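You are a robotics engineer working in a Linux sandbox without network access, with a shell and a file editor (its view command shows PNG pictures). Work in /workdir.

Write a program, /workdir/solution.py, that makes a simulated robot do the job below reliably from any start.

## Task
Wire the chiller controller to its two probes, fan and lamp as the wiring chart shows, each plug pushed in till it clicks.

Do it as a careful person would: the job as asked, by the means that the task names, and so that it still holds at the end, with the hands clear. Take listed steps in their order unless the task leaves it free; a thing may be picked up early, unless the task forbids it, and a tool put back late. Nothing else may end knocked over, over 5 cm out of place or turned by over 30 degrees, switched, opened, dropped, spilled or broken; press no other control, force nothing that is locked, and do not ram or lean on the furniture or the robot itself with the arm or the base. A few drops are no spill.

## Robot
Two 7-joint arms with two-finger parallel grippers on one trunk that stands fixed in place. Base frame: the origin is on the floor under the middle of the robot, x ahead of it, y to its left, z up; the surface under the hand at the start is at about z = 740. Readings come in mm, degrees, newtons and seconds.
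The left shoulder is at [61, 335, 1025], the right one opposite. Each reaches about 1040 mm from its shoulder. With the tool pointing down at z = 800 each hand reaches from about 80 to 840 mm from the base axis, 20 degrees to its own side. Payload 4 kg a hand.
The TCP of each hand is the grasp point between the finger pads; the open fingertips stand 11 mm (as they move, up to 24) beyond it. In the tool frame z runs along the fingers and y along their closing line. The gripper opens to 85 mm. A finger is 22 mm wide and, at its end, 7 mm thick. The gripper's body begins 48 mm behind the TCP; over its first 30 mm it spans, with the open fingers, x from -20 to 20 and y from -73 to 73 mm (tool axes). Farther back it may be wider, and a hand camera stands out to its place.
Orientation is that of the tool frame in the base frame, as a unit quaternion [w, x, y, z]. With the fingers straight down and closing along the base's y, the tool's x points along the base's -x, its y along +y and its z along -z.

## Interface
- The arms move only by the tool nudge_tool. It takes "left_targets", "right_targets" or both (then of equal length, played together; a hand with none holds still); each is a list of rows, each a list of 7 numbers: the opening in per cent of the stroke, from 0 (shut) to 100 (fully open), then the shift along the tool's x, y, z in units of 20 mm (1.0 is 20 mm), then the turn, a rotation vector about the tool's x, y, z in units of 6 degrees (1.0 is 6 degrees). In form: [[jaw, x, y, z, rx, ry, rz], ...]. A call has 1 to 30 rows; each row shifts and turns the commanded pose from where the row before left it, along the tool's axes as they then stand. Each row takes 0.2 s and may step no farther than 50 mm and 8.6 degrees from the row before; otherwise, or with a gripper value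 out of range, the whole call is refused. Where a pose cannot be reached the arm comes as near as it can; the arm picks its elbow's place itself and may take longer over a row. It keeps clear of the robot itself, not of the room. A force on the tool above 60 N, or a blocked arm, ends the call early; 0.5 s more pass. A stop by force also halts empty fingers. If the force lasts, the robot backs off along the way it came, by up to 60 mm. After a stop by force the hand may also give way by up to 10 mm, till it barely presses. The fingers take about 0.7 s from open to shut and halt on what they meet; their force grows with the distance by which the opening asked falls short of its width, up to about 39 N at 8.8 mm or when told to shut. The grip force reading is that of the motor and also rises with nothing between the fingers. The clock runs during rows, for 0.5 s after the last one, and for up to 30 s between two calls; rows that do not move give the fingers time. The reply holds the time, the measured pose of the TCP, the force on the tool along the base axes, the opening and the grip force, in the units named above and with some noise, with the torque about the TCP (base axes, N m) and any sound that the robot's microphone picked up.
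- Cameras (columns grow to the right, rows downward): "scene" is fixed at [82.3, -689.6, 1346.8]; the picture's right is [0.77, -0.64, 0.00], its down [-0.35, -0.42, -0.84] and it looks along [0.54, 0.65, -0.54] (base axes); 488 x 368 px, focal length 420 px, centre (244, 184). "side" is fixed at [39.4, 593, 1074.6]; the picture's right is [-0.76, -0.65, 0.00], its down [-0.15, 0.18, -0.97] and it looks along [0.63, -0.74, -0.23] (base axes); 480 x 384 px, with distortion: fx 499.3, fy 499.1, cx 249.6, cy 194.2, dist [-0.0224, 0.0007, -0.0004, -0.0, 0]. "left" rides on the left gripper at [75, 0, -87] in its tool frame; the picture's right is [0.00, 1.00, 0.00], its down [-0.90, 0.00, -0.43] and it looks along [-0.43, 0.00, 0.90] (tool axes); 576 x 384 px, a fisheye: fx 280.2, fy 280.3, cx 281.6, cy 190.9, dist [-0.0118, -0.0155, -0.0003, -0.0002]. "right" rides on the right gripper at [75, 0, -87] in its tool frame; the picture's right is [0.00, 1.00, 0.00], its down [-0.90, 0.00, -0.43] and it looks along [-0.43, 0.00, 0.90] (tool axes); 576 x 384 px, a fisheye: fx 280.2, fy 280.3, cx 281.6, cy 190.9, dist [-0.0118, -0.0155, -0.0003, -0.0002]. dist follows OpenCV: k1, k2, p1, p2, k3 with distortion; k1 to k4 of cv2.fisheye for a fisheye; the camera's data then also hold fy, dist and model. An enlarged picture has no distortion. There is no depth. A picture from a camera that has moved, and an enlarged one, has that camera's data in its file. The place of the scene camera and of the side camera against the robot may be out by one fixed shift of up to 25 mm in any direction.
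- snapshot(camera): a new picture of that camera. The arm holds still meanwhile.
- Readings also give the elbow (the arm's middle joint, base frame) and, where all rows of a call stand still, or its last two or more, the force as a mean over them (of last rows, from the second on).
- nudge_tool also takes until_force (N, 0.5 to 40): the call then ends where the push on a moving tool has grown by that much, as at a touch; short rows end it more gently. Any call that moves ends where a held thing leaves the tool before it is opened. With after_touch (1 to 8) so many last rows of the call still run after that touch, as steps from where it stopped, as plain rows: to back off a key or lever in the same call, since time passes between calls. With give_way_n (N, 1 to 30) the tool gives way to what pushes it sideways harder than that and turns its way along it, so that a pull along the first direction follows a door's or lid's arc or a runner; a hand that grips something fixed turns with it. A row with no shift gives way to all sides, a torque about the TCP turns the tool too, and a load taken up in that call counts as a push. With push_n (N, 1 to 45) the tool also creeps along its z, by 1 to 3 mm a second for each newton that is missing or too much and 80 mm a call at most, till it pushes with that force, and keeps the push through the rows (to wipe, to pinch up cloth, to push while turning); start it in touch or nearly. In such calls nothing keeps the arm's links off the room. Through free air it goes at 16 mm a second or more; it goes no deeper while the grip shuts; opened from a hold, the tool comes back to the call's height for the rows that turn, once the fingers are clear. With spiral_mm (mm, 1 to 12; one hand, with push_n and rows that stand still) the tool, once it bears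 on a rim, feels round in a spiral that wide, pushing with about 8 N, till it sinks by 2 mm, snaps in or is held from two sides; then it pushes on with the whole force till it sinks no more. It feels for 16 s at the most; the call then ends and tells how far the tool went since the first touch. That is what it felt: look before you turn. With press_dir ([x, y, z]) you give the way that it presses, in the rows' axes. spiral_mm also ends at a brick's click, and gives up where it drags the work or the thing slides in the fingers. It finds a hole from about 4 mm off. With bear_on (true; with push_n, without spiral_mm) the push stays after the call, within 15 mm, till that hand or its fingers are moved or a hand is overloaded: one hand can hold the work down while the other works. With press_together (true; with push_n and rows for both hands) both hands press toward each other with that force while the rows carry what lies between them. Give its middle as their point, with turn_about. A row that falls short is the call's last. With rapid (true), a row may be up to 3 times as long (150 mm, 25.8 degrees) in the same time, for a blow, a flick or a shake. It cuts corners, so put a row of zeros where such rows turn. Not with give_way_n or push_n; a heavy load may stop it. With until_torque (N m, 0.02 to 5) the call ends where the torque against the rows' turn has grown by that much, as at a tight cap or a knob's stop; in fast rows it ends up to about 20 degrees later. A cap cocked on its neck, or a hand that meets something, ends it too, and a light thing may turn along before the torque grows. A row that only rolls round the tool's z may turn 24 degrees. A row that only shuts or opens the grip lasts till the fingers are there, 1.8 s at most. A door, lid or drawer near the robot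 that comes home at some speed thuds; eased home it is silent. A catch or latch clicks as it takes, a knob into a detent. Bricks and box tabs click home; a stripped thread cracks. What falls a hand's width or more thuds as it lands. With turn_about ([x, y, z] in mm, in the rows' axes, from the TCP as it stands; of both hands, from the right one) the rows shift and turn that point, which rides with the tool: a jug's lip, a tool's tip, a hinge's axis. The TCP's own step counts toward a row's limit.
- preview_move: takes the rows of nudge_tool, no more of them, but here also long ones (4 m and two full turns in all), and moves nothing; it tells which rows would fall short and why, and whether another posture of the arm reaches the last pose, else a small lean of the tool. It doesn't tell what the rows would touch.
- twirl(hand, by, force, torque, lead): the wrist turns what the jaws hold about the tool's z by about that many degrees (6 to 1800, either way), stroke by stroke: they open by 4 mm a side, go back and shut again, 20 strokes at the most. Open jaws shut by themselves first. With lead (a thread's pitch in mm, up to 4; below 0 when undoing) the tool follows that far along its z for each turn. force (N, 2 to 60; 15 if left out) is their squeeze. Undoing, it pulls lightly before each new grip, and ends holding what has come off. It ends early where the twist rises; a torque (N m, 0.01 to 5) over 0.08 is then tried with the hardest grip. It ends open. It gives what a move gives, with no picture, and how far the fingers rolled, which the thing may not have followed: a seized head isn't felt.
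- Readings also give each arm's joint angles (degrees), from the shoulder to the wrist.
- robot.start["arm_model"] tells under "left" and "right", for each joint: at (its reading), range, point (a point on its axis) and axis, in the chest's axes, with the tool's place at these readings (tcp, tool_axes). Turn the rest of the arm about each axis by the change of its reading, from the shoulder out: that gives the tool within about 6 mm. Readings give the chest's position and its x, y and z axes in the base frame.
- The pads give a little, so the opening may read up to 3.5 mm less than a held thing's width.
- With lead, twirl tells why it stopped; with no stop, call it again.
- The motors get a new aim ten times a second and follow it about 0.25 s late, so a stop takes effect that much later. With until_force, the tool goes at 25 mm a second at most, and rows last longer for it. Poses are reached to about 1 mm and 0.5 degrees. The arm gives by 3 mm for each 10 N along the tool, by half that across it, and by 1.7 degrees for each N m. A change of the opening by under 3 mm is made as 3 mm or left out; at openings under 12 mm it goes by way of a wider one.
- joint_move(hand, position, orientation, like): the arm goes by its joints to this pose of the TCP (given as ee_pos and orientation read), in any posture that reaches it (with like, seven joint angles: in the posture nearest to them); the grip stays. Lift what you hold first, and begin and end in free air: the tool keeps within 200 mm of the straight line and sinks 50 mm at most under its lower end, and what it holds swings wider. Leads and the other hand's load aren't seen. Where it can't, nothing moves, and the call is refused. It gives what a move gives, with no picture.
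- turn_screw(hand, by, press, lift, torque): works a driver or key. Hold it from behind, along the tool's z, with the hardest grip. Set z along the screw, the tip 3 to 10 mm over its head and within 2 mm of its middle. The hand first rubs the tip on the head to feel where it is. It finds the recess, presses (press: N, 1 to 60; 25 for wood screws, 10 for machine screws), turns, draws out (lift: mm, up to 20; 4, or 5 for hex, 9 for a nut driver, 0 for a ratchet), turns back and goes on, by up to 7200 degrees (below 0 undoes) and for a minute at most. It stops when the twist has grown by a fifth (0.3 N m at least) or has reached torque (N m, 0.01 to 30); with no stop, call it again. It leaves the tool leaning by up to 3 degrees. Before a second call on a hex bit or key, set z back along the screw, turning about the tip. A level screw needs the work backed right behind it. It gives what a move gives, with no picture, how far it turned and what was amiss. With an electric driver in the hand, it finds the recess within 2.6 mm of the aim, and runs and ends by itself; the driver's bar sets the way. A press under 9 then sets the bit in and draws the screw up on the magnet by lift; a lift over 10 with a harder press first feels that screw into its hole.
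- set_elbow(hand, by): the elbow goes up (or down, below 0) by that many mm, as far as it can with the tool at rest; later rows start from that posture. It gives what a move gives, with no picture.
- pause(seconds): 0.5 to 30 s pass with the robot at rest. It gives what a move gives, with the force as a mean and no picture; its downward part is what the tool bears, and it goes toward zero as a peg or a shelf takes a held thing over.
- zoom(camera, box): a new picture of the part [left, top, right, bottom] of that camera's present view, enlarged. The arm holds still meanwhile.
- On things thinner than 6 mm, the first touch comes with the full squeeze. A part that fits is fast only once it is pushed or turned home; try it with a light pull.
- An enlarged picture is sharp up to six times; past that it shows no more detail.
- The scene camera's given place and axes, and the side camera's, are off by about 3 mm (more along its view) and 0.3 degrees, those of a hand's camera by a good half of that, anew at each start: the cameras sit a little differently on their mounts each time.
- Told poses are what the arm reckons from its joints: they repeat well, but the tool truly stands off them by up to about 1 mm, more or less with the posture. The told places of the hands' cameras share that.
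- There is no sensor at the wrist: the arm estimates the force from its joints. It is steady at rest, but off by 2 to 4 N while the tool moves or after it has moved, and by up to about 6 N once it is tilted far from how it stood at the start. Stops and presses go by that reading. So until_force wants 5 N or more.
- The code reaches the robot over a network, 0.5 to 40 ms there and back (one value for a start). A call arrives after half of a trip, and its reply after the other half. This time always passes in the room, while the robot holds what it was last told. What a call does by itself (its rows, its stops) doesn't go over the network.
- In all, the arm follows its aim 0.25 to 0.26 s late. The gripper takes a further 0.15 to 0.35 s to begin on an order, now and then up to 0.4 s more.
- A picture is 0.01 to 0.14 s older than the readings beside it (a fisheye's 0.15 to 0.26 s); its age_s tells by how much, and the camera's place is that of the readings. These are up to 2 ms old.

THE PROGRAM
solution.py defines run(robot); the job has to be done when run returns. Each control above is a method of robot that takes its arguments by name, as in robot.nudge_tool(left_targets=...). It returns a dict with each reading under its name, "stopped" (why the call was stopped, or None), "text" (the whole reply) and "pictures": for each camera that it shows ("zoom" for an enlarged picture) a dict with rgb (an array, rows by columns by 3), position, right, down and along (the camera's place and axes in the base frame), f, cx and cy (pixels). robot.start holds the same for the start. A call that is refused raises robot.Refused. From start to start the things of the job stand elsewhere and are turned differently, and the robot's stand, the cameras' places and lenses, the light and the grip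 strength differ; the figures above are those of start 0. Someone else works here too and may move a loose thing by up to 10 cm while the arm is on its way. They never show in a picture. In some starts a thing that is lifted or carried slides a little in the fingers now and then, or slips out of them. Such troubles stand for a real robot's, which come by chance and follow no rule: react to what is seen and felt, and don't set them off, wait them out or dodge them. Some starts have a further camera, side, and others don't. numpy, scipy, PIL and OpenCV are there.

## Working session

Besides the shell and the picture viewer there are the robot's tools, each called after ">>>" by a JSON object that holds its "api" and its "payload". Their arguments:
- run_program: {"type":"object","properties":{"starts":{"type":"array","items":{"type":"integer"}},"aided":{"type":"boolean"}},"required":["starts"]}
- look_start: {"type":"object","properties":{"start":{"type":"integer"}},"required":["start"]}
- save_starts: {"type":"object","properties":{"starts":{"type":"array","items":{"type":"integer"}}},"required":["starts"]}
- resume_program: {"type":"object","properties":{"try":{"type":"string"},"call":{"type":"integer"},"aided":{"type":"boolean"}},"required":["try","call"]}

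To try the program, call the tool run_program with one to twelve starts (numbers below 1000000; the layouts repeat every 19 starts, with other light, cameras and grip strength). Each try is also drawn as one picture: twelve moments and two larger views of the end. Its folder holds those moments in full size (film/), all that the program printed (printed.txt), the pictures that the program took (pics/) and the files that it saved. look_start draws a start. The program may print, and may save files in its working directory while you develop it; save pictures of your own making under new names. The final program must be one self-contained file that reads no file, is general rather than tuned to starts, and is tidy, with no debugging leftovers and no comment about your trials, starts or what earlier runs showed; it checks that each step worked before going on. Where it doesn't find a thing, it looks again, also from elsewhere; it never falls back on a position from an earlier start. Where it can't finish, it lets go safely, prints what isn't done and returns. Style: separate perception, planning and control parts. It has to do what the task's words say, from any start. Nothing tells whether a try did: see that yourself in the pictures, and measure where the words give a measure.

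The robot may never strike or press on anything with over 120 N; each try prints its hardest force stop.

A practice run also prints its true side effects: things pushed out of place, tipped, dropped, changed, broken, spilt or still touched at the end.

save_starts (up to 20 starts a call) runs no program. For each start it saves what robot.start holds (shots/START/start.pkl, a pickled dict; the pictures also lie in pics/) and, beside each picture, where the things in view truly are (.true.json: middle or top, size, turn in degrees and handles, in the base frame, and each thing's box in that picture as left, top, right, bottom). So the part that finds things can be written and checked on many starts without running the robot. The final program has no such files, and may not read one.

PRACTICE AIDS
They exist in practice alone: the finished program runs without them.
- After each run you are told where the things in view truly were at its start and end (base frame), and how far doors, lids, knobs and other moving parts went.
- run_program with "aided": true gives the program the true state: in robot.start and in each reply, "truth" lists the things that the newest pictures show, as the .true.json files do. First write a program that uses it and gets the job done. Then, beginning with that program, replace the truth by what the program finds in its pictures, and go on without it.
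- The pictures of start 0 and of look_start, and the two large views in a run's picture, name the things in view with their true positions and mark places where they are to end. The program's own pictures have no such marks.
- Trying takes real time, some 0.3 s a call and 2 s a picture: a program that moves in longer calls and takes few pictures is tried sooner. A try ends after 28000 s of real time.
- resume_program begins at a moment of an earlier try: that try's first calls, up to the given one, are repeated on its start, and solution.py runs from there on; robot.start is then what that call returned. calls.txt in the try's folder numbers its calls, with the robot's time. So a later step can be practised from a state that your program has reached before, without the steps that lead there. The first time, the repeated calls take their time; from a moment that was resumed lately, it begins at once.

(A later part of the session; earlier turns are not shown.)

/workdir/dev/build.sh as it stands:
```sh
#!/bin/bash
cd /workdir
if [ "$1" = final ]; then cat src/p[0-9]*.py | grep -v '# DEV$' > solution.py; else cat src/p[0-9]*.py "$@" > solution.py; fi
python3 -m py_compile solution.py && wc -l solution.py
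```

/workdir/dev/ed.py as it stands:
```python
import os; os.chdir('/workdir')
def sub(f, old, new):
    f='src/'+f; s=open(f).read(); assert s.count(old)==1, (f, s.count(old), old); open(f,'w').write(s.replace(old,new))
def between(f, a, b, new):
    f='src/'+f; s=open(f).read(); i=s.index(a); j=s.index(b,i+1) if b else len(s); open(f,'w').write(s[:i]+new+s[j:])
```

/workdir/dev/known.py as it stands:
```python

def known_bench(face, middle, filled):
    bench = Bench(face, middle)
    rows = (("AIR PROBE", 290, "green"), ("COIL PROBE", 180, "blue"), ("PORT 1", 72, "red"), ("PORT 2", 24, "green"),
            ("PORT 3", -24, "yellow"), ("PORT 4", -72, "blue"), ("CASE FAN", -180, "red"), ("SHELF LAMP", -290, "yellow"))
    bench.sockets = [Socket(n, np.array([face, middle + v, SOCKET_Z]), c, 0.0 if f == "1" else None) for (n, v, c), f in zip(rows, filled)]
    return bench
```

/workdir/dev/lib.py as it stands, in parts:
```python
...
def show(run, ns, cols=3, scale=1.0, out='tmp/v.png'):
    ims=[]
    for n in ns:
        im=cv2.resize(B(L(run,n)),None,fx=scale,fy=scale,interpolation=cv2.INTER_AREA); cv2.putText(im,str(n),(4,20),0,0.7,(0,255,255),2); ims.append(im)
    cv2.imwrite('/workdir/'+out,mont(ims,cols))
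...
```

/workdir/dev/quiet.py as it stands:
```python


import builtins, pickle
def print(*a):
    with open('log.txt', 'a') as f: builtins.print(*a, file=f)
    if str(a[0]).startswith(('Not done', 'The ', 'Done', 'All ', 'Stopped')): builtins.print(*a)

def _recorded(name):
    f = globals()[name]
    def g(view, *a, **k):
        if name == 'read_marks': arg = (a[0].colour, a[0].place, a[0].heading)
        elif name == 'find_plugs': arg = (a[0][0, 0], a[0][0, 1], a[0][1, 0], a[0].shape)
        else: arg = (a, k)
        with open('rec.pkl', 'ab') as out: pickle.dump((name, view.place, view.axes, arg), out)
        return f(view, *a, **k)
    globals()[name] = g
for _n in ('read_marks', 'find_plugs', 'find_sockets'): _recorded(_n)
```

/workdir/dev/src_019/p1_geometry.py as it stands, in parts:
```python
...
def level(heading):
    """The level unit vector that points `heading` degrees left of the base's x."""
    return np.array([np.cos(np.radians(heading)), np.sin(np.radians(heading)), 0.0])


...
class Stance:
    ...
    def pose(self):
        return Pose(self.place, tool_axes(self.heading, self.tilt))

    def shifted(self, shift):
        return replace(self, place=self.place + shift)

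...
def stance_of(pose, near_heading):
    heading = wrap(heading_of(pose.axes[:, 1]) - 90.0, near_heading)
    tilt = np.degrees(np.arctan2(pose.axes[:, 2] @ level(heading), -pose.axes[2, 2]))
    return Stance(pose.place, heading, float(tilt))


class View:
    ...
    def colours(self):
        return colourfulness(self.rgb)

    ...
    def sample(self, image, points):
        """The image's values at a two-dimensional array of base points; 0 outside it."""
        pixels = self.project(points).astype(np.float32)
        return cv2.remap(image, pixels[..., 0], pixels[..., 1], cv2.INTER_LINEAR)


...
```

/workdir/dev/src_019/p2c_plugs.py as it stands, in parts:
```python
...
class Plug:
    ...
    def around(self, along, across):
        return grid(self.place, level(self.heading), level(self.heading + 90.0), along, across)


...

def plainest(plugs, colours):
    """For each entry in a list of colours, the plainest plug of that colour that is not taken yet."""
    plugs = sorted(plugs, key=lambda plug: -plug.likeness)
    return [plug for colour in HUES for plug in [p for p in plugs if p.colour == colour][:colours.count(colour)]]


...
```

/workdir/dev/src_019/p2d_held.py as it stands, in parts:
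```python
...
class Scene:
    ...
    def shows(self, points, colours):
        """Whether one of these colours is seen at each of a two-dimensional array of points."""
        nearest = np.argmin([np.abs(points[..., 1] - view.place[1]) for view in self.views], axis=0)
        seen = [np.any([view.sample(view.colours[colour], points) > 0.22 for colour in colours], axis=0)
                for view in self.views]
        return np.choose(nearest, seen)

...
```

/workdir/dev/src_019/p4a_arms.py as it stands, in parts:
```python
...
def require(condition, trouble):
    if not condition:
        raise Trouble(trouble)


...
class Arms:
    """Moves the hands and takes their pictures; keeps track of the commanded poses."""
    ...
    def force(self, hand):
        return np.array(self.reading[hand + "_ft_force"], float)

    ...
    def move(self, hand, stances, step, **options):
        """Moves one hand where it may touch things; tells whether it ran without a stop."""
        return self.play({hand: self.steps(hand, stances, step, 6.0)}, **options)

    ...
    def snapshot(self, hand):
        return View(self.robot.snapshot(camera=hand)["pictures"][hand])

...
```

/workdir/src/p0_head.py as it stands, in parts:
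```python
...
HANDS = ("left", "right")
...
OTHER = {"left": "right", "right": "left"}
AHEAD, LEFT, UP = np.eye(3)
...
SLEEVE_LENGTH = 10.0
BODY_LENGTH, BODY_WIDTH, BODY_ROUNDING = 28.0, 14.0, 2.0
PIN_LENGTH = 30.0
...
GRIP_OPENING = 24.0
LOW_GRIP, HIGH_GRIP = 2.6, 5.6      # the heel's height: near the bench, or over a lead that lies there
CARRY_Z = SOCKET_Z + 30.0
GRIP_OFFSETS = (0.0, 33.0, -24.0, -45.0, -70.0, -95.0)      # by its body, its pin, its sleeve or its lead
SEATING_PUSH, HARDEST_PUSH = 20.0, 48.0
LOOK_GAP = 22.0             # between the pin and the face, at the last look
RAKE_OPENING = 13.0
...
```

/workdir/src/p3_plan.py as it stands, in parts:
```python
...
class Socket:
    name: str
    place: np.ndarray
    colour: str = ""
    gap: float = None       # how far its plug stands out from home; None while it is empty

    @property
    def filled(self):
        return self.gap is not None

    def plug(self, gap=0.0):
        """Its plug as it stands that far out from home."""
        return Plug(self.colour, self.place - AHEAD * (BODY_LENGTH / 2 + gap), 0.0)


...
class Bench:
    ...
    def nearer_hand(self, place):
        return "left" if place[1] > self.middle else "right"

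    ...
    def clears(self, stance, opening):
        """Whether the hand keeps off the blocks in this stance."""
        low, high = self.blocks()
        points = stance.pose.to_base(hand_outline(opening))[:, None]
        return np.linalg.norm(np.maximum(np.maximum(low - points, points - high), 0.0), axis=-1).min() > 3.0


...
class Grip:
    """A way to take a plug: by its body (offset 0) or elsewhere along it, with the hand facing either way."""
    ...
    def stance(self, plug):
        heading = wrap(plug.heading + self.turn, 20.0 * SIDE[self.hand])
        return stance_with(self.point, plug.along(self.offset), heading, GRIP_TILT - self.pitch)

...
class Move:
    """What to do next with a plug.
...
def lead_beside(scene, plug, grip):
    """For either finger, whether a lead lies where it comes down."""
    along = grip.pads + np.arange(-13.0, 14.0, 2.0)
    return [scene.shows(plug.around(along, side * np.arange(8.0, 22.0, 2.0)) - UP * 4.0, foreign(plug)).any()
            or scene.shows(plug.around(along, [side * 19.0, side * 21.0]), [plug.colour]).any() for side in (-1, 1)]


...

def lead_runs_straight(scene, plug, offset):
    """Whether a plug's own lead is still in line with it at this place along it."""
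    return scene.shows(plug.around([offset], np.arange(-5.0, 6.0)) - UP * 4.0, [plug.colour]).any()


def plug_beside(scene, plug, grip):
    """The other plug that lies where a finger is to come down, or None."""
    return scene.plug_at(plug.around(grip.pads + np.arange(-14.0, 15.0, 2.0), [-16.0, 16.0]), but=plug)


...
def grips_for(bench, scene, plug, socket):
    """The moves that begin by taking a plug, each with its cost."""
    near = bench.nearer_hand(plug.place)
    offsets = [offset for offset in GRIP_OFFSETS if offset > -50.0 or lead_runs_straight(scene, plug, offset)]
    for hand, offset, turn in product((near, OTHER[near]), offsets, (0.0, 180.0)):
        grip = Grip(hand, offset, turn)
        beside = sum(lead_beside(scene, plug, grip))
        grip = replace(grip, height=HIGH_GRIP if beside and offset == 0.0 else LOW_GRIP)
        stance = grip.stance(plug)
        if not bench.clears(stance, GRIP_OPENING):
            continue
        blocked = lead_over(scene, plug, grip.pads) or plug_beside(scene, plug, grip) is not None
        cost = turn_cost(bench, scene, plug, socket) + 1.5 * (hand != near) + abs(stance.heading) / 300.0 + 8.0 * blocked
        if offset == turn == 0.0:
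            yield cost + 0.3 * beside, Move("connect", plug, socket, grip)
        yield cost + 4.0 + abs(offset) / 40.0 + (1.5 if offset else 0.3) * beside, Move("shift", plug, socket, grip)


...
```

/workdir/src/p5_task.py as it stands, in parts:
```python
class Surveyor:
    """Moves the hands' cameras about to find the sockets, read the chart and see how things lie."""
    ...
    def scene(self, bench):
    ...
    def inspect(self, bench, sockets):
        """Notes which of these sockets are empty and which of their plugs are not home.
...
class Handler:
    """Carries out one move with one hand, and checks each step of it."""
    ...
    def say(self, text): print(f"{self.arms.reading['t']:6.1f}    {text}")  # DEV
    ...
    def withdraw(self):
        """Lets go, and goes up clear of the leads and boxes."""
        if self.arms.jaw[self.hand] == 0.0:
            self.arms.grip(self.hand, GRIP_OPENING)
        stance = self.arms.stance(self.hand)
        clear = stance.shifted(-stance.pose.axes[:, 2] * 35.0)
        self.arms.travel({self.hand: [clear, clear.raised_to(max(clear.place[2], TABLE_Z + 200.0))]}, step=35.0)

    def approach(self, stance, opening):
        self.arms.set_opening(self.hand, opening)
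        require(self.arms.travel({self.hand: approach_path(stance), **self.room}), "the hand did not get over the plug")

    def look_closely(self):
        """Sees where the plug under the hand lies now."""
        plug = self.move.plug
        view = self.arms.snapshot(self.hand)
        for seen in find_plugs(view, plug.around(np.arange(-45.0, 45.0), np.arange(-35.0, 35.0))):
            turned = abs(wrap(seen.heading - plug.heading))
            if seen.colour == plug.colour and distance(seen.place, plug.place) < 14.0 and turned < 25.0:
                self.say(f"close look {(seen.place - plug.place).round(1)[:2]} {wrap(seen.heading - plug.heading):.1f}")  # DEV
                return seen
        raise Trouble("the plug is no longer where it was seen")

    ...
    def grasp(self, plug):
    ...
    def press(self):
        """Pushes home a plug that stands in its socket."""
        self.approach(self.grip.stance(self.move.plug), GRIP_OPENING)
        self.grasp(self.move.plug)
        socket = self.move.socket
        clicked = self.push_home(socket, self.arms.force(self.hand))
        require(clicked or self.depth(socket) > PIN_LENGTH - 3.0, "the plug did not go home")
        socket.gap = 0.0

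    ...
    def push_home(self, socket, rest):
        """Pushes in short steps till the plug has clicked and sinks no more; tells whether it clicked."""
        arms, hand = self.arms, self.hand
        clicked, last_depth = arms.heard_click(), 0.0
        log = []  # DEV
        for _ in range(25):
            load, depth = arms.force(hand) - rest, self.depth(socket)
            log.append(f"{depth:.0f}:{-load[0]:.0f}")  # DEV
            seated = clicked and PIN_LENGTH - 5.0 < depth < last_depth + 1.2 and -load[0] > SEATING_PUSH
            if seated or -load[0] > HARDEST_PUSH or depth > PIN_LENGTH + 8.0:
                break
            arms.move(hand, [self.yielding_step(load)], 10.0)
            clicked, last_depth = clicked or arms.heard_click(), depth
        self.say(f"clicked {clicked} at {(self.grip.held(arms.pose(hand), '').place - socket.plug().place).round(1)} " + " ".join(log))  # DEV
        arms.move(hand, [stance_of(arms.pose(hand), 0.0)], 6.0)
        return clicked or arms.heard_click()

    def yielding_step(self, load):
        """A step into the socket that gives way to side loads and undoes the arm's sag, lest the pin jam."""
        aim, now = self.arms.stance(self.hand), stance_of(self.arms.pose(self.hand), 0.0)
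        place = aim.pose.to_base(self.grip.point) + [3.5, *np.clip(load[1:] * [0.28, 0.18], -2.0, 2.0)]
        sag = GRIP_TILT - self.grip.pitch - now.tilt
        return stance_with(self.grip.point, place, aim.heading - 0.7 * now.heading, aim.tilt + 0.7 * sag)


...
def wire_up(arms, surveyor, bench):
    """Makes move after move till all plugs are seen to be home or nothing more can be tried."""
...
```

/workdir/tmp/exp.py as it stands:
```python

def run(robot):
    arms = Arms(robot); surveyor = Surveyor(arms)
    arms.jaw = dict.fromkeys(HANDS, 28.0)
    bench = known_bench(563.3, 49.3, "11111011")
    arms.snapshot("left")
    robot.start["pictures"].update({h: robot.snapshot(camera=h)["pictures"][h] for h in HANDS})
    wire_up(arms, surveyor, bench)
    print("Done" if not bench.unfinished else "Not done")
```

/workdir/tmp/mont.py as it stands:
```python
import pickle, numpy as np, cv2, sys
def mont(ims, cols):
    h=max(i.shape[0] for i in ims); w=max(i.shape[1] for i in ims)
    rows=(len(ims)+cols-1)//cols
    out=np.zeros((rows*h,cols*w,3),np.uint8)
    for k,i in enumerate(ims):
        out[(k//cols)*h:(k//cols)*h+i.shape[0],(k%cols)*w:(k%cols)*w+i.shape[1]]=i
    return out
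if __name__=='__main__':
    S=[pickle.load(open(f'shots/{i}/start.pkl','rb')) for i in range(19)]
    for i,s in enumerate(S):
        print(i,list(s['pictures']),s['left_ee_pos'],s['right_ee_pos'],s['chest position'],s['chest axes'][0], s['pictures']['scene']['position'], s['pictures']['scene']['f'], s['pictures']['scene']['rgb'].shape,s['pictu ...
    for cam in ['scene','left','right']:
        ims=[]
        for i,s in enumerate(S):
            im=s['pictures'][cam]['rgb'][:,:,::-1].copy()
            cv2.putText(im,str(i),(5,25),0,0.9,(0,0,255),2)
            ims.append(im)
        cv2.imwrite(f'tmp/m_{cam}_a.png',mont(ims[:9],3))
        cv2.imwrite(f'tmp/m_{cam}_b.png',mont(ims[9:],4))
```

```bash
cd /workdir && grep -v "joints\|inspect" runs/022_start54/log.txt | cut -c1-170; ls runs/022_start54/pics | grep png | tr '\n' ' ' | cut -c1-900
```

```text
 232.8 see b(168,-185,-79)
       == shift blue PORT 4 right -95.0 0.0 2.6 [-29.  96.] 0
The blue plug for PORT 4: the plug is no longer where it was seen.
 241.9 see b(168,-185,-82)
       == shift blue PORT 4 right -95.0 180.0 2.6 [-29.  96.] 0
The blue plug for PORT 4: the plug is no longer where it was seen.
 252.1 see b(167,-185,-79)
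       == shift blue PORT 4 right -70.0 0.0 2.6 [-30.  96.] 0
The blue plug for PORT 4: the plug is no longer where it was seen.
 261.3 see b(167,-185,-81)
   preview: right hand would fall short: row 4 (row 4: joint 7 at its end (1 is at the shoulder); short by 31.0 mm and 0.0 degrees; another posture of the arm reaches the
       == shift blue PORT 4 left -95.0 0.0 2.6 [-30.  96.] 0
The blue plug for PORT 4: the plug is no longer where it was seen.
 270.3 see b(167,-185,-80)
   preview: right hand would fall short: row 4 (row 4: joint 6, 7 at its end (1 is at the shoulder); short by 34.0 mm and 0.0 degrees; another posture of the arm reaches 
       == shift blue PORT 4 left -95.0 180.0 2.6 [-30.  96.] 0
The blue plug for PORT 4: the plug is no longer where it was seen.
 280.3 see b(167,-185,-79)
   preview: right hand would fall short: row 3, 4 (row 3: joint 6, 7 at its end (1 is at the shoulder); short by 9.0 mm and 0.0 degrees; another posture of the arm reache
       == connect blue PORT 4 right 0.0 0.0 5.6 None None
The blue plug for PORT 4: the plug is no longer where it was seen.
 289.3 see b(168,-184,-78)
       == shift blue PORT 4 right -45.0 0.0 2.6 [-29.  96.] 0
The blue plug for PORT 4: the plug is no longer where it was seen.
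 298.1 see 
 300.2 see b(167,-186,-80)
       == shift blue PORT 4 left -70.0 0.0 2.6 [-30.  96.] 0
The blue plug for PORT 4: the plug is no longer where it was seen.
 308.9 see b(168,-185,-80)
   preview: right hand would fall short: row 4 (row 4: joint 6, 7 at its end (1 is at the shoulder); short by 34.0 mm and 0.0 degrees; another posture of the arm reaches 
       == shift blue PORT 4 left -70.0 180.0 2.6 [-29.  96.] 0
 313.8    close look [3.4 2.3] -0.7
 318.1    width 0.0 off [-0.1  0.2  0.3] F [ 0.1 -1.   1.8]
The blue plug for PORT 4: the grip missed.
 325.1 see b(171,-186,-90)
       == connect blue PORT 4 left 0.0 0.0 5.6 None None
 329.8    close look [ 3.4 -3. ] 5.0
 333.9    width 14.0 off [2.7 0.7 0.7] F [ 5.7 -0.1  0.5]
 333.9    marks None None pitch None width 14.0
The blue plug for PORT 4: the plug is not seen between the fingers.
 341.4 see 
 343.4 see b(170,-187,-84)
       == connect blue PORT 4 right 0.0 0.0 5.6 None None
The blue plug for PORT 4: the plug is no longer where it was seen.
 352.1 see b(171,-186,-87)
       == shift blue PORT 4 right 0.0 0.0 5.6 [-26.  16.] 0
 356.7    close look [ 1.1 -1.1] 1.6
 360.8    width 14.0 off [-0.4  0.5  0.1] F [1.2 0.1 0.6]
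The blue plug for PORT 4: another lead lies on the plug.
 367.3 see b(172,-186,-87)
       == connect blue PORT 4 left 0.0 0.0 5.6 None None
 371.7    close look [ 1.7 -0.7] -0.9
 375.8    width 14.0 off [1.1 0.  0.6] F [ 0.9 -0.1  1.2]
 375.8    marks [0.  0.4 0.2] -0.4 pitch 0.0 width 14.0
The blue plug for PORT 4: another lead lies on the plug.
 382.5 see b(171,-186,-86)
   preview: right hand would fall short: row 4, 6 (row 4: joint 6, 7 at its end (1 is at the shoulder); short by 20.0 mm and 0.0 degrees; another posture of the arm reach
       == shift blue PORT 4 left 0.0 180.0 5.6 [-26.  16.] 0
 387.0    close look [3.  0.5] -2.5
 391.3    width 14.3 off [2.8 0.8 0.1] F [6.  0.2 0.3]
 401.0 see b(204,-173,-85)
       == connect blue PORT 4 right 0.0 0.0 5.6 None None
 405.3    close look [ 1.4 -1.7] 2.7
 409.4    width 14.0 off [0.1 0.2 0.4] F [ 0.8  1.4 -0.5]
 409.4    marks [-1.3 -0.6  0.2] -0.1 pitch 0.0 width 14.0
 414.1    marks [-1.3 -0.8 -0. ] 1.0 pitch 0.0 width 14.0
 414.1    holes [array([1.3, 1.3])] slide [-0.  -0.2 -0.2]
 417.1    entered 7.4 F [-0.7  1.1 -0.3]
 424.4    clicked True at [-1.5  0.4 -0. ] 7:1 10:4 13:3 16:5 17:9 18:13 23:10 26:11 28:13 28:18 28:26
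 443.3 see r(45,-181,7)
       == connect red CASE FAN right 0.0 0.0 2.6 None None
 446.1    close look [0.4 0.2] -0.9
 450.2    width 14.0 off [-0.2 -0.3 -0.4] F [-0.7  1.1  0.2]
 450.2    marks [1.3 1.7 0.8] 1.4 pitch 0.0 width 14.0
 452.9    marks [1.3 1.5 0.6] 1.1 pitch 0.0 width 14.0
 452.9    holes [array([0.8, 1.4])] slide [ 0.  -0.2 -0.2]
 455.9    entered 1.8 F [-11.9  -1.5   4.4]
 460.3    spiral 11.6 at [-18.4   0.4   1.1] stopped in row 2 (right hand): it sank and bears again, or is held from two sides; the commanded pose is now the measured one
 467.9    clicked True at [ 0.8  0.4 -1. ] 12:0 12:8 13:10 17:8 18:14 20:15 24:12 29:8 31:13 31:20 31:25
Done
230_left.png 231_left.png 232_left.png 233_right.png 235_left.png 236_right.png 239_right.png 242_left.png 243_right.png 247_right.png 250_left.png 251_right.png 254_right.png 258_left.png 259_right.png 263_left.png 266_left.png 267_right.png 272_left.png 275_left.png 276_right.png 280_right.png 283_left.png 284_right.png 288_right.png 291_left.png 292_right.png 294_left.png 295_right.png 298_left.png 302_left.png 303_right.png 307_left.png 315_left.png 316_right.png 319_left.png 323_zoom.png 327_left.png 328_right.png 331_left.png 332_right.png 335_right.png 338_left.png 339_right.png 342_right.png 346_right.png 351_left.png 352_right.png 355_left.png 359_zoom.png 364_left.png 365_right.png 369_left.png 373_left.png 379_left.png 380_right.png 384_right.png 388_zoom.png 390_zoom.png 408_zoom.png 410_zoom.png 412_zoom.png 414_zoom.png 416_zoom.png 418_zoom.png 420_zoom.png 422_zoom.png 42
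```

```bash
cd /workdir && cat > tmp/t.py <<'E'
exec(open('dev/lib.py').read())
show('022_start54',[239,247,254,272,280,288,307,346,373],cols=3,scale=0.9)
E
python3 tmp/t.py
```

```text
(no output)
```

View /workdir/tmp/v.png

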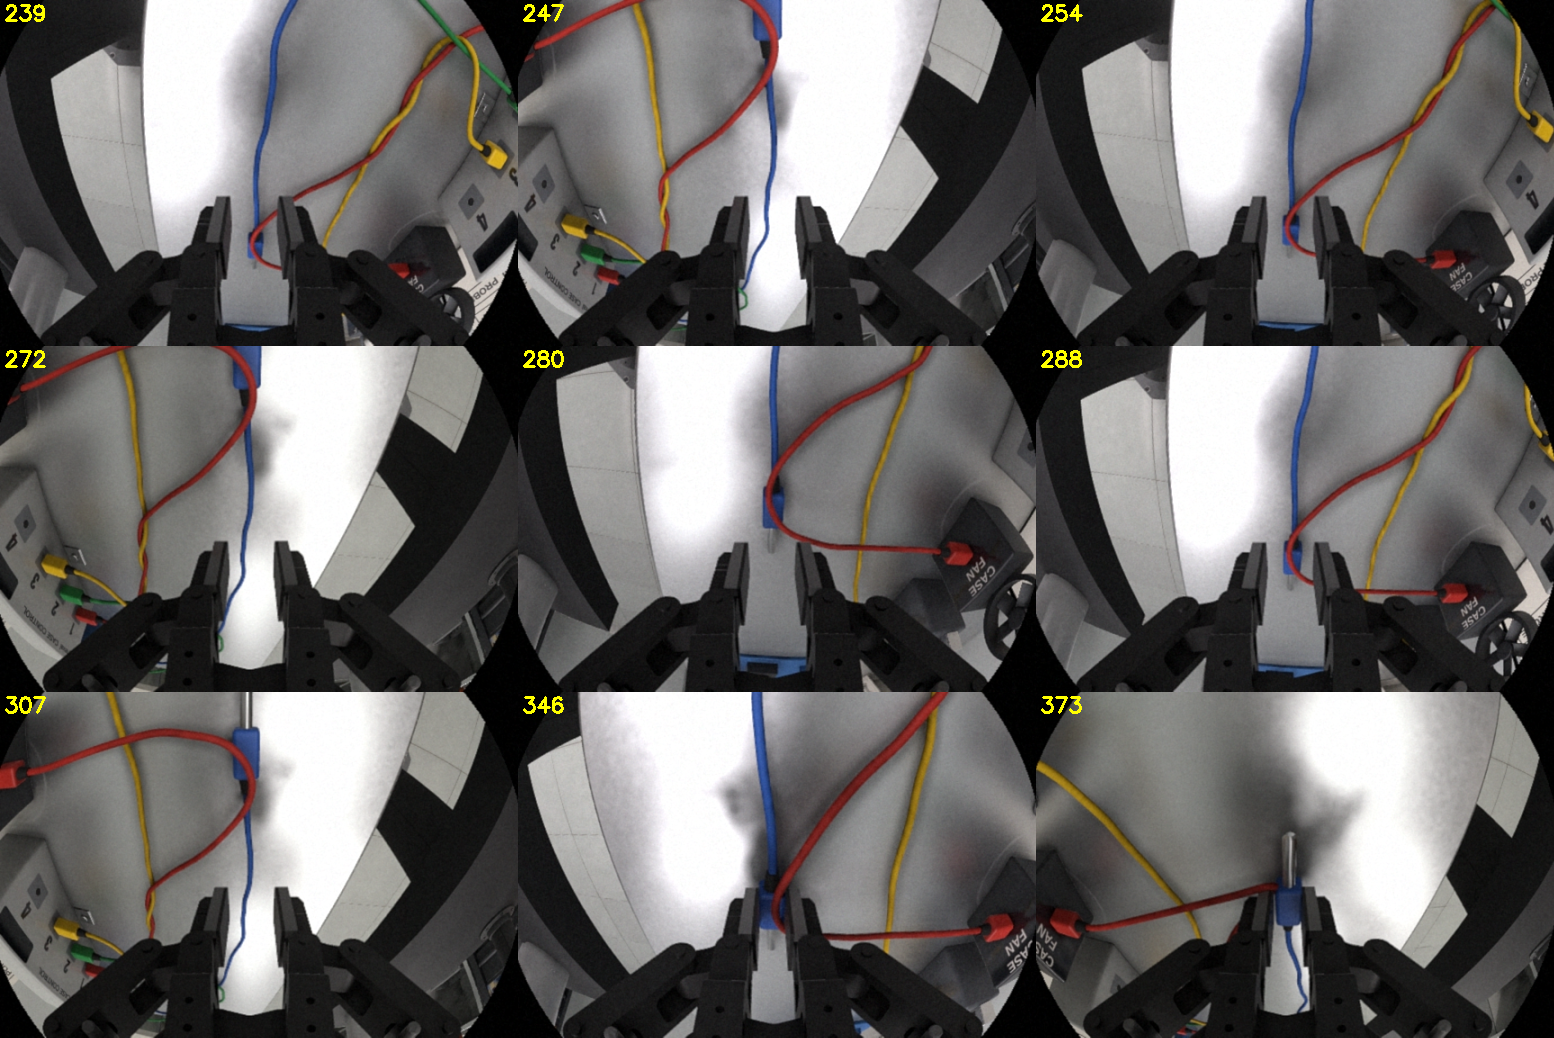

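```bash
cd /workdir && cat > tmp/e.py <<'E'
exec(open('dev/ed.py').read())
sub('p0_head.py','''LOW_GRIP, HIGH_GRIP = 2.6, 5.6      # the heel's height: near the bench, or over a lead that lies there
''','''LEAD_GRIP, LOW_GRIP, HIGH_GRIP = 0.5, 2.6, 5.6      # the heel's height: for a lead, for a plug, over a lead
''')
sub('p2c_plugs.py','''def plainest(''','''def find_lead(view, plug, offset):
    """The plug moved sideways till its axis meets its lead at this place along it; None if no lead is there."""
    across = np.arange(-14.0, 14.5, 0.5)
    strength = view.sample(view.colours[plug.colour], plug.around(offset + np.arange(-8.0, 9.0), across) - UP * 4.0)
    profile = ndimage.gaussian_filter1d(strength.mean(axis=1), 3.0)
    if profile.max() < 0.15:
        return None
    return replace(plug, place=plug.place + level(plug.heading + 90.0) * across[np.argmax(profile)])


def plainest(''')
sub('p3_plan.py','''    @property
    def pads(self):''','''    @property
    def is_on_lead(self):
        return self.offset < -BODY_LENGTH - SLEEVE_LENGTH

    @property
    def pads(self):''')
between('p3_plan.py','def lead_runs_straight','def plug_beside','''def grip_height(scene, plug, grip):
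    """How high the fingertips stay; None if the plug's own lead is to be taken and has curved away."""
    if grip.is_on_lead:
        in_line = scene.shows(plug.around([grip.pads], np.arange(-8.0, 9.0)) - UP * 4.0, [plug.colour]).any()
        return LEAD_GRIP if in_line else None
    return HIGH_GRIP if grip.offset == 0.0 and any(lead_beside(scene, plug, grip)) else LOW_GRIP


''')
between('p3_plan.py','    offsets = [offset for','        blocked = ','''    for hand, offset, turn in product((near, OTHER[near]), GRIP_OFFSETS, (0.0, 180.0)):
        grip = Grip(hand, offset, turn, grip_height(scene, plug, Grip(hand, offset, turn)))
        if grip.height is None or not bench.clears(stance := grip.stance(plug), GRIP_OPENING):
            continue
        beside = sum(lead_beside(scene, plug, grip))
''')
sub('p5_task.py','''        """Sees where the plug under the hand lies now."""
        plug = self.move.plug
        view = self.arms.snapshot(self.hand)
''','''        """Sees where the plug under the hand lies now, or its lead if that is to be taken."""
        plug = self.move.plug
        view = self.arms.snapshot(self.hand)
        if self.grip.is_on_lead:
            seen = find_lead(view, plug, self.grip.pads)
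            require(seen, "its lead is no longer where it was seen")
            self.say(f"lead {(seen.place - plug.place).round(1)[:2]}")  # DEV
            return seen
''')
E
python3 tmp/e.py; sed -n '/^def grips_for/,/^def ranked/p' src/p3_plan.py; dev/build.sh dev/quiet.py dev/known.py tmp/exp.py
```

```text
def grips_for(bench, scene, plug, socket):
    """The moves that begin by taking a plug, each with its cost."""
    near = bench.nearer_hand(plug.place)
    for hand, offset, turn in product((near, OTHER[near]), GRIP_OFFSETS, (0.0, 180.0)):
        grip = Grip(hand, offset, turn, grip_height(scene, plug, Grip(hand, offset, turn)))
        if grip.height is None or not bench.clears(stance := grip.stance(plug), GRIP_OPENING):
            continue
        beside = sum(lead_beside(scene, plug, grip))
        blocked = lead_over(scene, plug, grip.pads) or plug_beside(scene, plug, grip) is not None
        cost = turn_cost(bench, scene, plug, socket) + 1.5 * (hand != near) + abs(stance.heading) / 300.0 + 8.0 * blocked
        if offset == turn == 0.0:
            yield cost + 0.3 * beside, Move("connect", plug, socket, grip)
        yield cost + 4.0 + abs(offset) / 40.0 + (1.5 if offset else 0.3) * beside, Move("shift", plug, socket, grip)


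def ranked_moves(bench, scene, tried):
1517 solution.py
```

>>> {"api": "resume_program", "payload": {"try": "019_start54", "call": 199}}

```text
start 54: the program ran to its end; ended at 293 s after 59 calls; force stops 0; side effects: none; picture: runs/023_start54/film.png
truly, at the start (base frame, mm): green lead middle [348.0, 96.0, 743.0]; green plug middle [338.0, 353.0, 747.0], turned -94.0 degrees; green plug middle [358.0, -161.0, 747.0], turned -95.0 degrees; blue lead middle [387.0, 107.0, 743.0]; blue plug middle [374.0, 363.0, 747.0], turned -104.0 degrees; blue plug middle [399.0, -150.0, 747.0], turned -82.0 degrees; red lead middle [468.0, -66.0, 743.0]; red plug middle [444.0, 190.0, 747.0], turned -90.0 degrees; red plug middle [492.0, -322.0, 747.0], turned -81.0 degrees; yellow lead middle [498.0, 66.0, 744.0]; yellow plug middle [531.0, 320.0, 747.0], turned 63.0 degrees; yellow plug middle [449.0, -187.0, 747.0], turned -105.0 degrees
truly, at the end (base frame, mm): green lead middle [435.0, 204.0, 757.0]; green plug middle [558.0, 340.0, 776.0], turned 75.0 degrees; green plug middle [558.0, 74.0, 776.0], turned 155.0 degrees; blue lead middle [435.0, 110.0, 758.0]; blue plug middle [559.0, 230.0, 776.0], turned 54.0 degrees; blue plug middle [559.0, -22.0, 776.0], turned -102.0 degrees; red lead middle [455.0, -40.0, 754.0]; red plug middle [559.0, 122.0, 776.0], turned -45.0 degrees; red plug middle [558.0, -130.0, 776.0], turned 114.0 degrees; yellow lead middle [477.0, -60.0, 756.0]; yellow plug middle [557.0, 26.0, 776.0], turned 125.0 degrees; yellow plug middle [559.0, -240.0, 776.0], turned -111.0 degrees; valve ball middle [518.0, -470.0, 766.0], turned 90.0 degrees; valve ball middle [568.0, -470.0, 766.0], turned 90.0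 degrees; valve body middle [443.0, -509.0, 768.0], turned -90.0 degrees; pump plunger middle [553.0, -545.0, 785.0], turned 90.0 degrees
Done
```

```bash
cd /workdir && tail -2 runs/019_start56/calls.txt; cat > tmp/exp.py <<'E'

def run(robot):
    arms = Arms(robot); surveyor = Surveyor(arms)
    arms.jaw = dict.fromkeys(HANDS, 28.0)
    bench = known_bench(513.2, 50.3, "11111111")
    robot.start["pictures"].update({h: robot.snapshot(camera=h)["pictures"][h] for h in HANDS})
    for k, want in ((3, 4.5), (4, 9.0), (7, 18.0)):
        socket = bench.sockets[k]
        h = Handler(arms, bench, Move("press", socket.plug(), socket, Grip(bench.nearer_hand(socket.place))))
        h.approach(h.grip.stance(socket.plug()), GRIP_OPENING); h.grasp(socket.plug())
        x0 = arms.pose(h.hand).place[0]; out = []
        rest = arms.force(h.hand)
        for _ in range(30):
            load = arms.force(h.hand) - rest
            arms.move(h.hand, [h.yielding_step(load).shifted(-AHEAD * 5.5)], 10.0)
            d = x0 - arms.pose(h.hand).place[0]
            out.append(f"{d:.1f}:{load[0]:.0f}{arms.reading.get('heard') or ''}")
            if d > want + 0.1 * (arms.force(h.hand) - rest)[0]: break
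        print("pull", socket.name, *out)
        arms.move(h.hand, [stance_of(arms.pose(h.hand), 0.0)], 6.0)
        h.withdraw()
    for hand in HANDS:
        surveyor.inspect(bench, [socket for socket in bench.sockets if bench.nearer_hand(socket.place) == hand])
    print("gaps", [s.gap for s in bench.sockets])
    wire_up(arms, surveyor, bench)
    print("Done" if not bench.unfinished else "Not done")
E
dev/build.sh dev/quiet.py dev/known.py tmp/exp.py
```

```text
235 265.7 s zoom
236 267.2 s nudge_tool
1534 solution.py
```

>>> {"api": "resume_program", "payload": {"try": "019_start56", "call": 236}}

```text
start 56: the program ran to its end; ended at 428 s after 167 calls; force stops 0; side effects: none; picture: runs/024_start56/film.png
truly, at the start (base frame, mm): green lead middle [295.0, -7.0, 743.0]; green plug middle [279.0, 249.0, 747.0], turned -93.0 degrees; green plug middle [312.0, -264.0, 747.0], turned -93.0 degrees; blue lead middle [449.0, -3.0, 743.0]; blue plug middle [451.0, 254.0, 747.0], turned -107.0 degrees; blue plug middle [446.0, -260.0, 747.0], turned -85.0 degrees; red lead middle [379.0, 112.0, 743.0]; red plug middle [380.0, 369.0, 747.0], turned -95.0 degrees; red plug middle [375.0, -145.0, 747.0], turned -85.0 degrees; yellow lead middle [425.0, 115.0, 743.0]; yellow plug middle [437.0, 371.0, 747.0], turned -96.0 degrees; yellow plug middle [412.0, -142.0, 747.0], turned -89.0 degrees; wiring chart middle [728.0, -27.0, 873.0], turned -92.0 degrees
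truly, at the end (base frame, mm): green lead middle [385.0, 210.0, 757.0]; green plug middle [509.0, 340.0, 776.0], turned 2.0 degrees; green plug middle [509.0, 74.0, 776.0], turned -100.0 degrees; blue lead middle [384.0, 105.0, 755.0]; blue plug middle [508.0, 230.0, 776.0], turned 43.0 degrees; blue plug middle [509.0, -22.0, 776.0], turned -177.0 degrees; red lead middle [384.0, 0.0, 754.0]; red plug middle [509.0, 122.0, 776.0], turned 53.0 degrees; red plug middle [509.0, -130.0, 776.0], turned 117.0 degrees; yellow lead middle [385.0, -107.0, 755.0]; yellow plug middle [509.0, 26.0, 776.0], turned 3.0 degrees; yellow plug middle [509.0, -240.0, 776.0], turned -6.0 degrees; valve ball middle [468.0, -470.0, 766.0], turned 90.0 degrees; valve ball middle [518.0, -470.0, 766.0], turned 90.0 degrees; valve body middle [393.0, -509.0, 768.0], turned -90.0 degrees; pump plunger middle [503.0, -545.0, 785.0], turned 90.0 degrees
Done
```

```bash
cd /workdir && grep -v "joints" runs/024_start56/log.txt | cut -c1-230
```

```text
 274.1    width 13.9 off [-0.3  0.  -0. ] F [-0.7  0.4  0.3]
pull PORT 2 0.0:0 0.1:3 0.1:6 0.1:9 0.3:12 2.4:15 4.7:16 5.8:16 7.9:17
 292.3    width 13.9 off [ 0.2 -0.6 -0. ] F [0.1 1.5 1.5]
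pull PORT 3 0.0:0 0.1:3 0.1:6 0.0:9 0.1:12 1.6:16 2.8:16 5.0:16 7.0:16 8.6:19 19.9:16pop
 311.0    width 13.9 off [ 0.3 -0.5 -0.1] F [ 0.7 -0.5  1.7]
pull SHELF LAMP 0.0:0 0.1:4 0.2:6 0.3:10 1.0:14 3.0:16 4.7:16 6.8:16 15.3:16 15.8:4 21.7:5pop
 325.0 inspect AIR PROBE [1.9 1.8 2. ] -0.5
 326.6 inspect COIL PROBE [ 2.7  2.6 -5.6] -0.7
 328.1 inspect PORT 1 [1.9 1.6 2. ] -0.0
 329.4 inspect PORT 2 [9.5 9.4 9.8] -0.2
 331.9 inspect PORT 3 [20.9 20.8 21. ] 1.8
 333.3 inspect PORT 4 [-0.3 -0.6  0. ] 0.8
 334.8 inspect CASE FAN [ 0.1 -0.2  0.2] 0.8
 336.3 inspect SHELF LAMP [25.1 21.2 24.4] -0.6
gaps [0.0, 0.0, 0.0, np.float64(7.584456808583013), np.float64(21.141103220191873), 0.0, 0.0, np.float64(23.431783649987096)]
 338.0 see 
       == press green PORT 2 left 0.0 0.0 2.6 None None
 346.0    width 13.9 off [-0.2  0.   0.2] F [-0.2 -1.2  0.6]
   STOP 358.6 stopped in row 1 (left hand): the arm was blocked (hand on something outside); the commanded pose is now the measured one [array([496.,  74., 798.])]
 365.4    clicked False at [ 6.4  0.1 -0.4] 22:-0 22:6 22:11 25:16 27:16 31:17 31:21 31:26 32:32 33:35 36:34 36:40 36:44 36:44 36:44 36:46 36:5 36:9 36:15 36:20 36:26 36:29 36:36 36:40 36:43
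 372.2 see 
       == press yellow PORT 3 right 0.0 0.0 2.6 None None
 379.8    width 13.9 off [0.4 0.1 0.2] F [1.7 0.4 0.8]
 388.0    clicked True at [0.7 0.1 0.7] 9:-0 10:5 11:8 14:8 16:10 17:13 17:16 20:23 21:26 26:24 30:19 31:26
 394.3 see 
       == press yellow SHELF LAMP right 0.0 0.0 2.6 None None
 401.2    width 14.3 off [ 0.3 -1.2 -0.1] F [ 1.7 -1.1  2.1]
 410.4    clicked True at [ 4.1 -0.2  2.3] 7:-0 7:5 7:13 7:17 7:21 8:25 10:29 23:13 23:19 24:23 29:19 34:19 34:26
 416.4 inspect AIR PROBE [1.5 1.2 1.4] -0.7
 418.0 inspect COIL PROBE [ 2.9  2.6 -5.4] -0.3
 419.5 inspect PORT 1 [1.9 1.6 2. ] -0.6
 420.8 inspect PORT 2 [1.9 1.8 2.2] -0.6
 423.5 inspect PORT 3 [-0.9 -1.2 -0.8] 0.6
 424.8 inspect PORT 4 [-1.7 -2.  -1.6] -0.0
 426.3 inspect CASE FAN [0.9 0.6 1.4] 0.8
 427.8 inspect SHELF LAMP [-0.7 -0.8  0. ] 0.2
Done
```

```bash
cd /workdir && cat > tmp/t.py <<'E'
import glob,re,numpy as np
for f in sorted(glob.glob('runs/01[3-9]_*/log.txt')):
    rows=[]
    for l in open(f):
        m=re.search(r'clicked (\w+) at \[(.*?)\] (.*)',l)
        if m:
            seq=[tuple(map(int,x.split(':'))) for x in m.group(3).split()]
            rows.append((max(s[1] for s in seq),float(m.group(2).split()[0]),m.group(1)[0]))
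    print(f[5:-8],' '.join(f"{p}/{x:.0f}{'' if c=='T' else '!'}" for p,x,c in rows))
E
python3 tmp/t.py
```

```text
013_start0 
013_start5 
013_start9 
014_start11 16/-4 24/-1 12/-1 13/-2 13/-2 16/-1 21/2
014_start12 10/0 11/-1 12/-0 17/-0
014_start13 20/-1 20/-1 8/0 9/1 10/0 20/1 24/-5
014_start14 13/-1 16/-1 15/-3 16/-1 17/-1 14/-2 15/-1 12/-1
014_start17 18/-0 16/-2 19/-0 10/-1 16/1 18/0 10/-0 21/-0
014_start7 17/-1 18/-0 12/0 14/-2 21/-1 16/-1 9/-0
015_start14 
017_start11 16/-4 20/-1 12/-1 21/-1 24/-0 21/-2 23/-1 19/-1
017_start12 12/1 10/-1 16/-0 10/0 14/-1 13/2 16/-1 13/0
017_start13 23/-0 19/-1 9/0 13/-0 21/1 21/0 10/0 16/-0
017_start7 18/-2 14/-2 15/0 12/-0 16/-0 13/1 22/-1 15/-0
018_start1 12/0 9/-3 18/-1 14/-2 15/-0 12/-2 18/0
018_start10 11/0 18/-2 12/-1 18/-0 12/-1 13/1 31/8 19/-0
018_start17 24/-1 19/1 17/-2 16/0 17/0 14/0 13/-1 32/8!
018_start2 17/0 18/-0 12/0 15/0 12/-0 18/-0 16/-2 17/-0
018_start3 20/1 11/1 9/0 19/-2 17/0 20/0 20/1 11/0
018_start4 19/-1 13/-1 17/1 22/-0 19/-0 9/1 14/-2 13/-1
018_start6 12/-0 13/-1 24/-0 11/0 16/-0 11/-1 17/0 8/-0
018_start8 18/0 15/-0 12/-0 19/1 12/-2 18/0 11/0 17/-0
019_start39 19/1 11/1 10/0 12/1 18/-0 22/1 9/0 19/-0
019_start41 9/0 12/-0 22/-2 19/0 17/0 17/0 18/0 11/-1
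019_start45 12/-2 11/0 11/0 19/0 13/0 16/0 14/0 20/1
019_start49 16/1 16/0 26/-1 20/0 16/-0 18/-0 12/-0 11/-0
019_start52 33/-1 11/-0 11/-1 29/-0 16/-0 20/1 20/-1 13/1
019_start53 11/0 13/2 18/1 14/-0 14/0 8/-0 13/-0 15/2
019_start54 11/-0 15/-3 10/0 24/-0 19/-2 16/-2 16/-1 11/-1 16/1
019_start56 14/0 14/-1 27/0 18/-1 16/0 18/-0 17/-1 17/-1
```

```bash
cd /workdir && grep -B8 -A3 "clicked True at \[ *[78]\." runs/018_start10/log.txt | cut -c1-220; echo; grep -B8 -A14 "clicked False" runs/018_start17/log.txt | cut -c1-220; grep -h "clicked" runs/019_start52/log.txt runs/019_start56/log.txt| cut -c1-200
```

```text
 207.4 see y(87,-265,-64) g(97,-95,-70)
       == connect green PORT 2 right 0.0 0.0 2.6 None None
 211.1    close look [-1.5 -4.1] 6.7
 215.3    width 13.9 off [ 0.3 -0.2 -0.4] F [1.4 1.5 1.7]
 215.3    marks [ 4.7  4.4 -0.4] -1.1 pitch -6.3 width 13.9
 219.6    marks [ 3.6  4.3 -0.2] -1.9 pitch -4.5 width 13.9
 219.6    holes [array([-0.4, -2.9])] slide [-1.1 -0.1  0.2]
 222.3    entered 7.4 F [0.1 1.2 0.1]
 231.7    clicked True at [ 8.   0.3 -2.9] 7:-0 12:1 15:-1 15:5 15:12 15:15 15:20 16:23 15:28 15:31 25:19 27:22 34:17 38:19
       joints [-37  40 -71  79  38  86 148] [ -9  45 -70  70  42  90 127]
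 238.1 see y(90,-260,-62)
       == connect yellow SHELF LAMP right 0.0 0.0 2.6 None None

       == connect green PORT 2 right 0.0 0.0 5.6 None None
 280.4    close look [-0.5 -3.2] -0.1
 284.6    width 14.0 off [0.4 0.6 0.2] F [-0.4  0.6  1.5]
 284.6    marks [3.1 3.2 0.6] 1.3 pitch 0.0 width 14.0
 290.4    marks [4.4 4.5 2.2] 0.9 pitch 0.0 width 14.0
 290.4    holes [array([-0.1,  0.8])] slide [1.4 1.4 1.6]
 293.2    entered 4.2 F [-6.9 -1.4  3.1]
 297.4    spiral 11.9 at [-18.1   0.3   1.4] stopped in row 2 (right hand): it sank and bears again, or is held from two sides; the commanded pose is now the measured one
 306.1    clicked False at [8.  0.3 1.1] 12:0 12:6 12:12 12:16 12:20 12:25 12:29 12:31 12:31 13:31 13:32 34:24 38:20
 312.1 inspect AIR PROBE [1.1 0.6 0.6] 0.1
 313.7 inspect COIL PROBE [ 1.5  1.  -6.8] 0.2
 315.3 inspect PORT 1 [1.7 1.4 1.6] 1.5
 317.3 inspect PORT 2 [0.3 0.  0.4] -0.1
 320.5 inspect PORT 3 [0.8 0.4 0.8] 1.6
 322.5 inspect PORT 4 [-0.3 -0.8 -0.6] 1.7
 323.9 inspect CASE FAN [-0.1 -0.4 -0.2] 0.2
 325.4 inspect SHELF LAMP [-1.3 -1.8 -1.8] 0.2
       joints [-35  31 -77  95  30  79 133] [-36  34 -82  96  34  81 129]
Done: all eight plugs are home.
  59.7    clicked True at [-1.2  0.6  0.4] 6:3 8:8 8:14 8:20 8:27 8:33 23:13 24:16 29:14
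  98.7    clicked True at [-0.  -0.3 -0.1] 9:1 11:3 15:3 17:4 19:8 21:9 24:10 28:10 30:11
 128.3    clicked True at [-0.7  0.1  0.2] 8:1 11:3 14:3 17:3 18:6 20:10 23:10 26:11 29:11
 158.4    clicked True at [-0.5 -0.3  0.8] 7:2 9:5 10:10 10:15 11:20 11:23 11:29 21:19 24:17 27:18 30:21
 187.7    clicked True at [-0.3 -0.2  0.1] 8:0 10:4 12:7 16:5 18:9 19:13 19:16 24:14 28:13 30:16
 217.4    clicked True at [ 1.3  0.7 -0. ] 8:-1 11:-0 13:4 16:4 19:5 20:11 21:15 21:20 27:15 29:17 31:20
 246.0    clicked True at [-0.7  0.  -0.3] 7:2 10:5 13:8 15:8 16:13 16:17 19:20 23:18 25:19 29:17
 273.9    clicked True at [ 1.2  0.4 -0.4] 7:-0 11:-1 13:4 16:3 19:4 20:9 21:12 25:11 28:11 31:13
  43.8    clicked True at [ 0.5 -0.   0. ] 8:2 11:1 13:6 16:7 18:7 19:10 22:12 25:12 29:14 30:14
  69.9    clicked True at [-1.2  0.1 -0. ] 9:0 11:4 14:3 17:5 18:8 19:12 21:14 25:12 29:12
 100.7    clicked True at [ 0.3 -0.6 -0.3] 8:-1 10:2 11:7 13:12 17:7 18:14 19:20 19:24 21:27 27:20 30:21
 129.9    clicked True at [-1.4 -0.1  0.3] 8:1 10:4 12:8 16:6 17:8 18:13 19:16 23:18 26:16 29:17
 159.0    clicked True at [ 0.  -0.2  0.1] 7:0 10:1 12:5 16:2 18:6 19:11 20:15 23:14 26:16 30:14
 188.5    clicked True at [-0.3  0.1 -0.1] 8:-0 10:2 13:4 16:4 18:8 18:12 19:15 24:14 27:14 30:18
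 219.0    clicked True at [-0.6  0.3 -0. ] 8:0 8:5 10:9 11:10 16:9 18:14 19:16 23:16 26:17 29:16
 248.0    clicked True at [-0.7 -0.   0.2] 8:-1 11:3 13:7 16:6 18:8 19:11 20:15 23:15 25:17 29:17
```

```bash
cd /workdir && cat > tmp/e.py <<'E'
exec(open('dev/ed.py').read())
sub('p0_head.py','''SEATING_PUSH, HARDEST_PUSH = 20.0, 48.0
''','''SEATING_PUSH, FIRM_PUSH, HARDEST_PUSH = 20.0, 29.0, 48.0     # after a click, without one, and at the most
''')
sub('p5_task.py','''            seated = clicked and PIN_LENGTH - 5.0 < depth < last_depth + 1.2 and -load[0] > SEATING_PUSH
            if seated or -load[0] > HARDEST_PUSH or depth > PIN_LENGTH + 8.0:
                break
''','''            at_stop = PIN_LENGTH - 5.0 < depth < last_depth + 1.2
            enough = (SEATING_PUSH if clicked else FIRM_PUSH) if at_stop else HARDEST_PUSH
            if -load[0] > enough or depth > PIN_LENGTH + 12.0:
                break
''')
sub('p5_task.py','''        """Pushes in short steps till the plug has clicked and sinks no more; tells whether it clicked."""''','''        """Pushes in short steps till the plug sinks no more; tells whether it clicked."""''')
sub('p5_task.py','''        """Pushes home a plug that stands in its socket."""''','''        """Pushes home a plug that stands in its socket. One that is nearly home gives no second click."""''')
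E
python3 tmp/e.py; cat > dev/sabotage.py <<'E'

_count = [0]
_connect, _travel, _enter = Handler.connect, Arms.travel, Handler.enter
def connect(self):
    _count[0] += 1
    return _connect(self)
def travel(self, paths, step=45.0):
    if step == 25.0 and _count[0] in (2, 6, 9):
        (hand, path), = paths.items()
        k = {2: 3, 6: 5, 9: 2}[_count[0]]
        _travel(self, {hand: path[:k]}, step)
        self.grip(hand, 40.0); self.grip(hand, 0.0)
        print("   SABOTAGE drop", k)
        paths = {hand: path[k:]}
    return _travel(self, paths, step)
def enter(self, socket):
    if _count[0] == 4:
        print("   SABOTAGE aim")
        socket = replace(socket, place=socket.place + [0, 13.0, 8.0])
    return _enter(self, socket)
Handler.connect, Arms.travel, Handler.enter = connect, travel, enter
E
dev/build.sh dev/quiet.py dev/sabotage.py
```

```text
1523 solution.py
```

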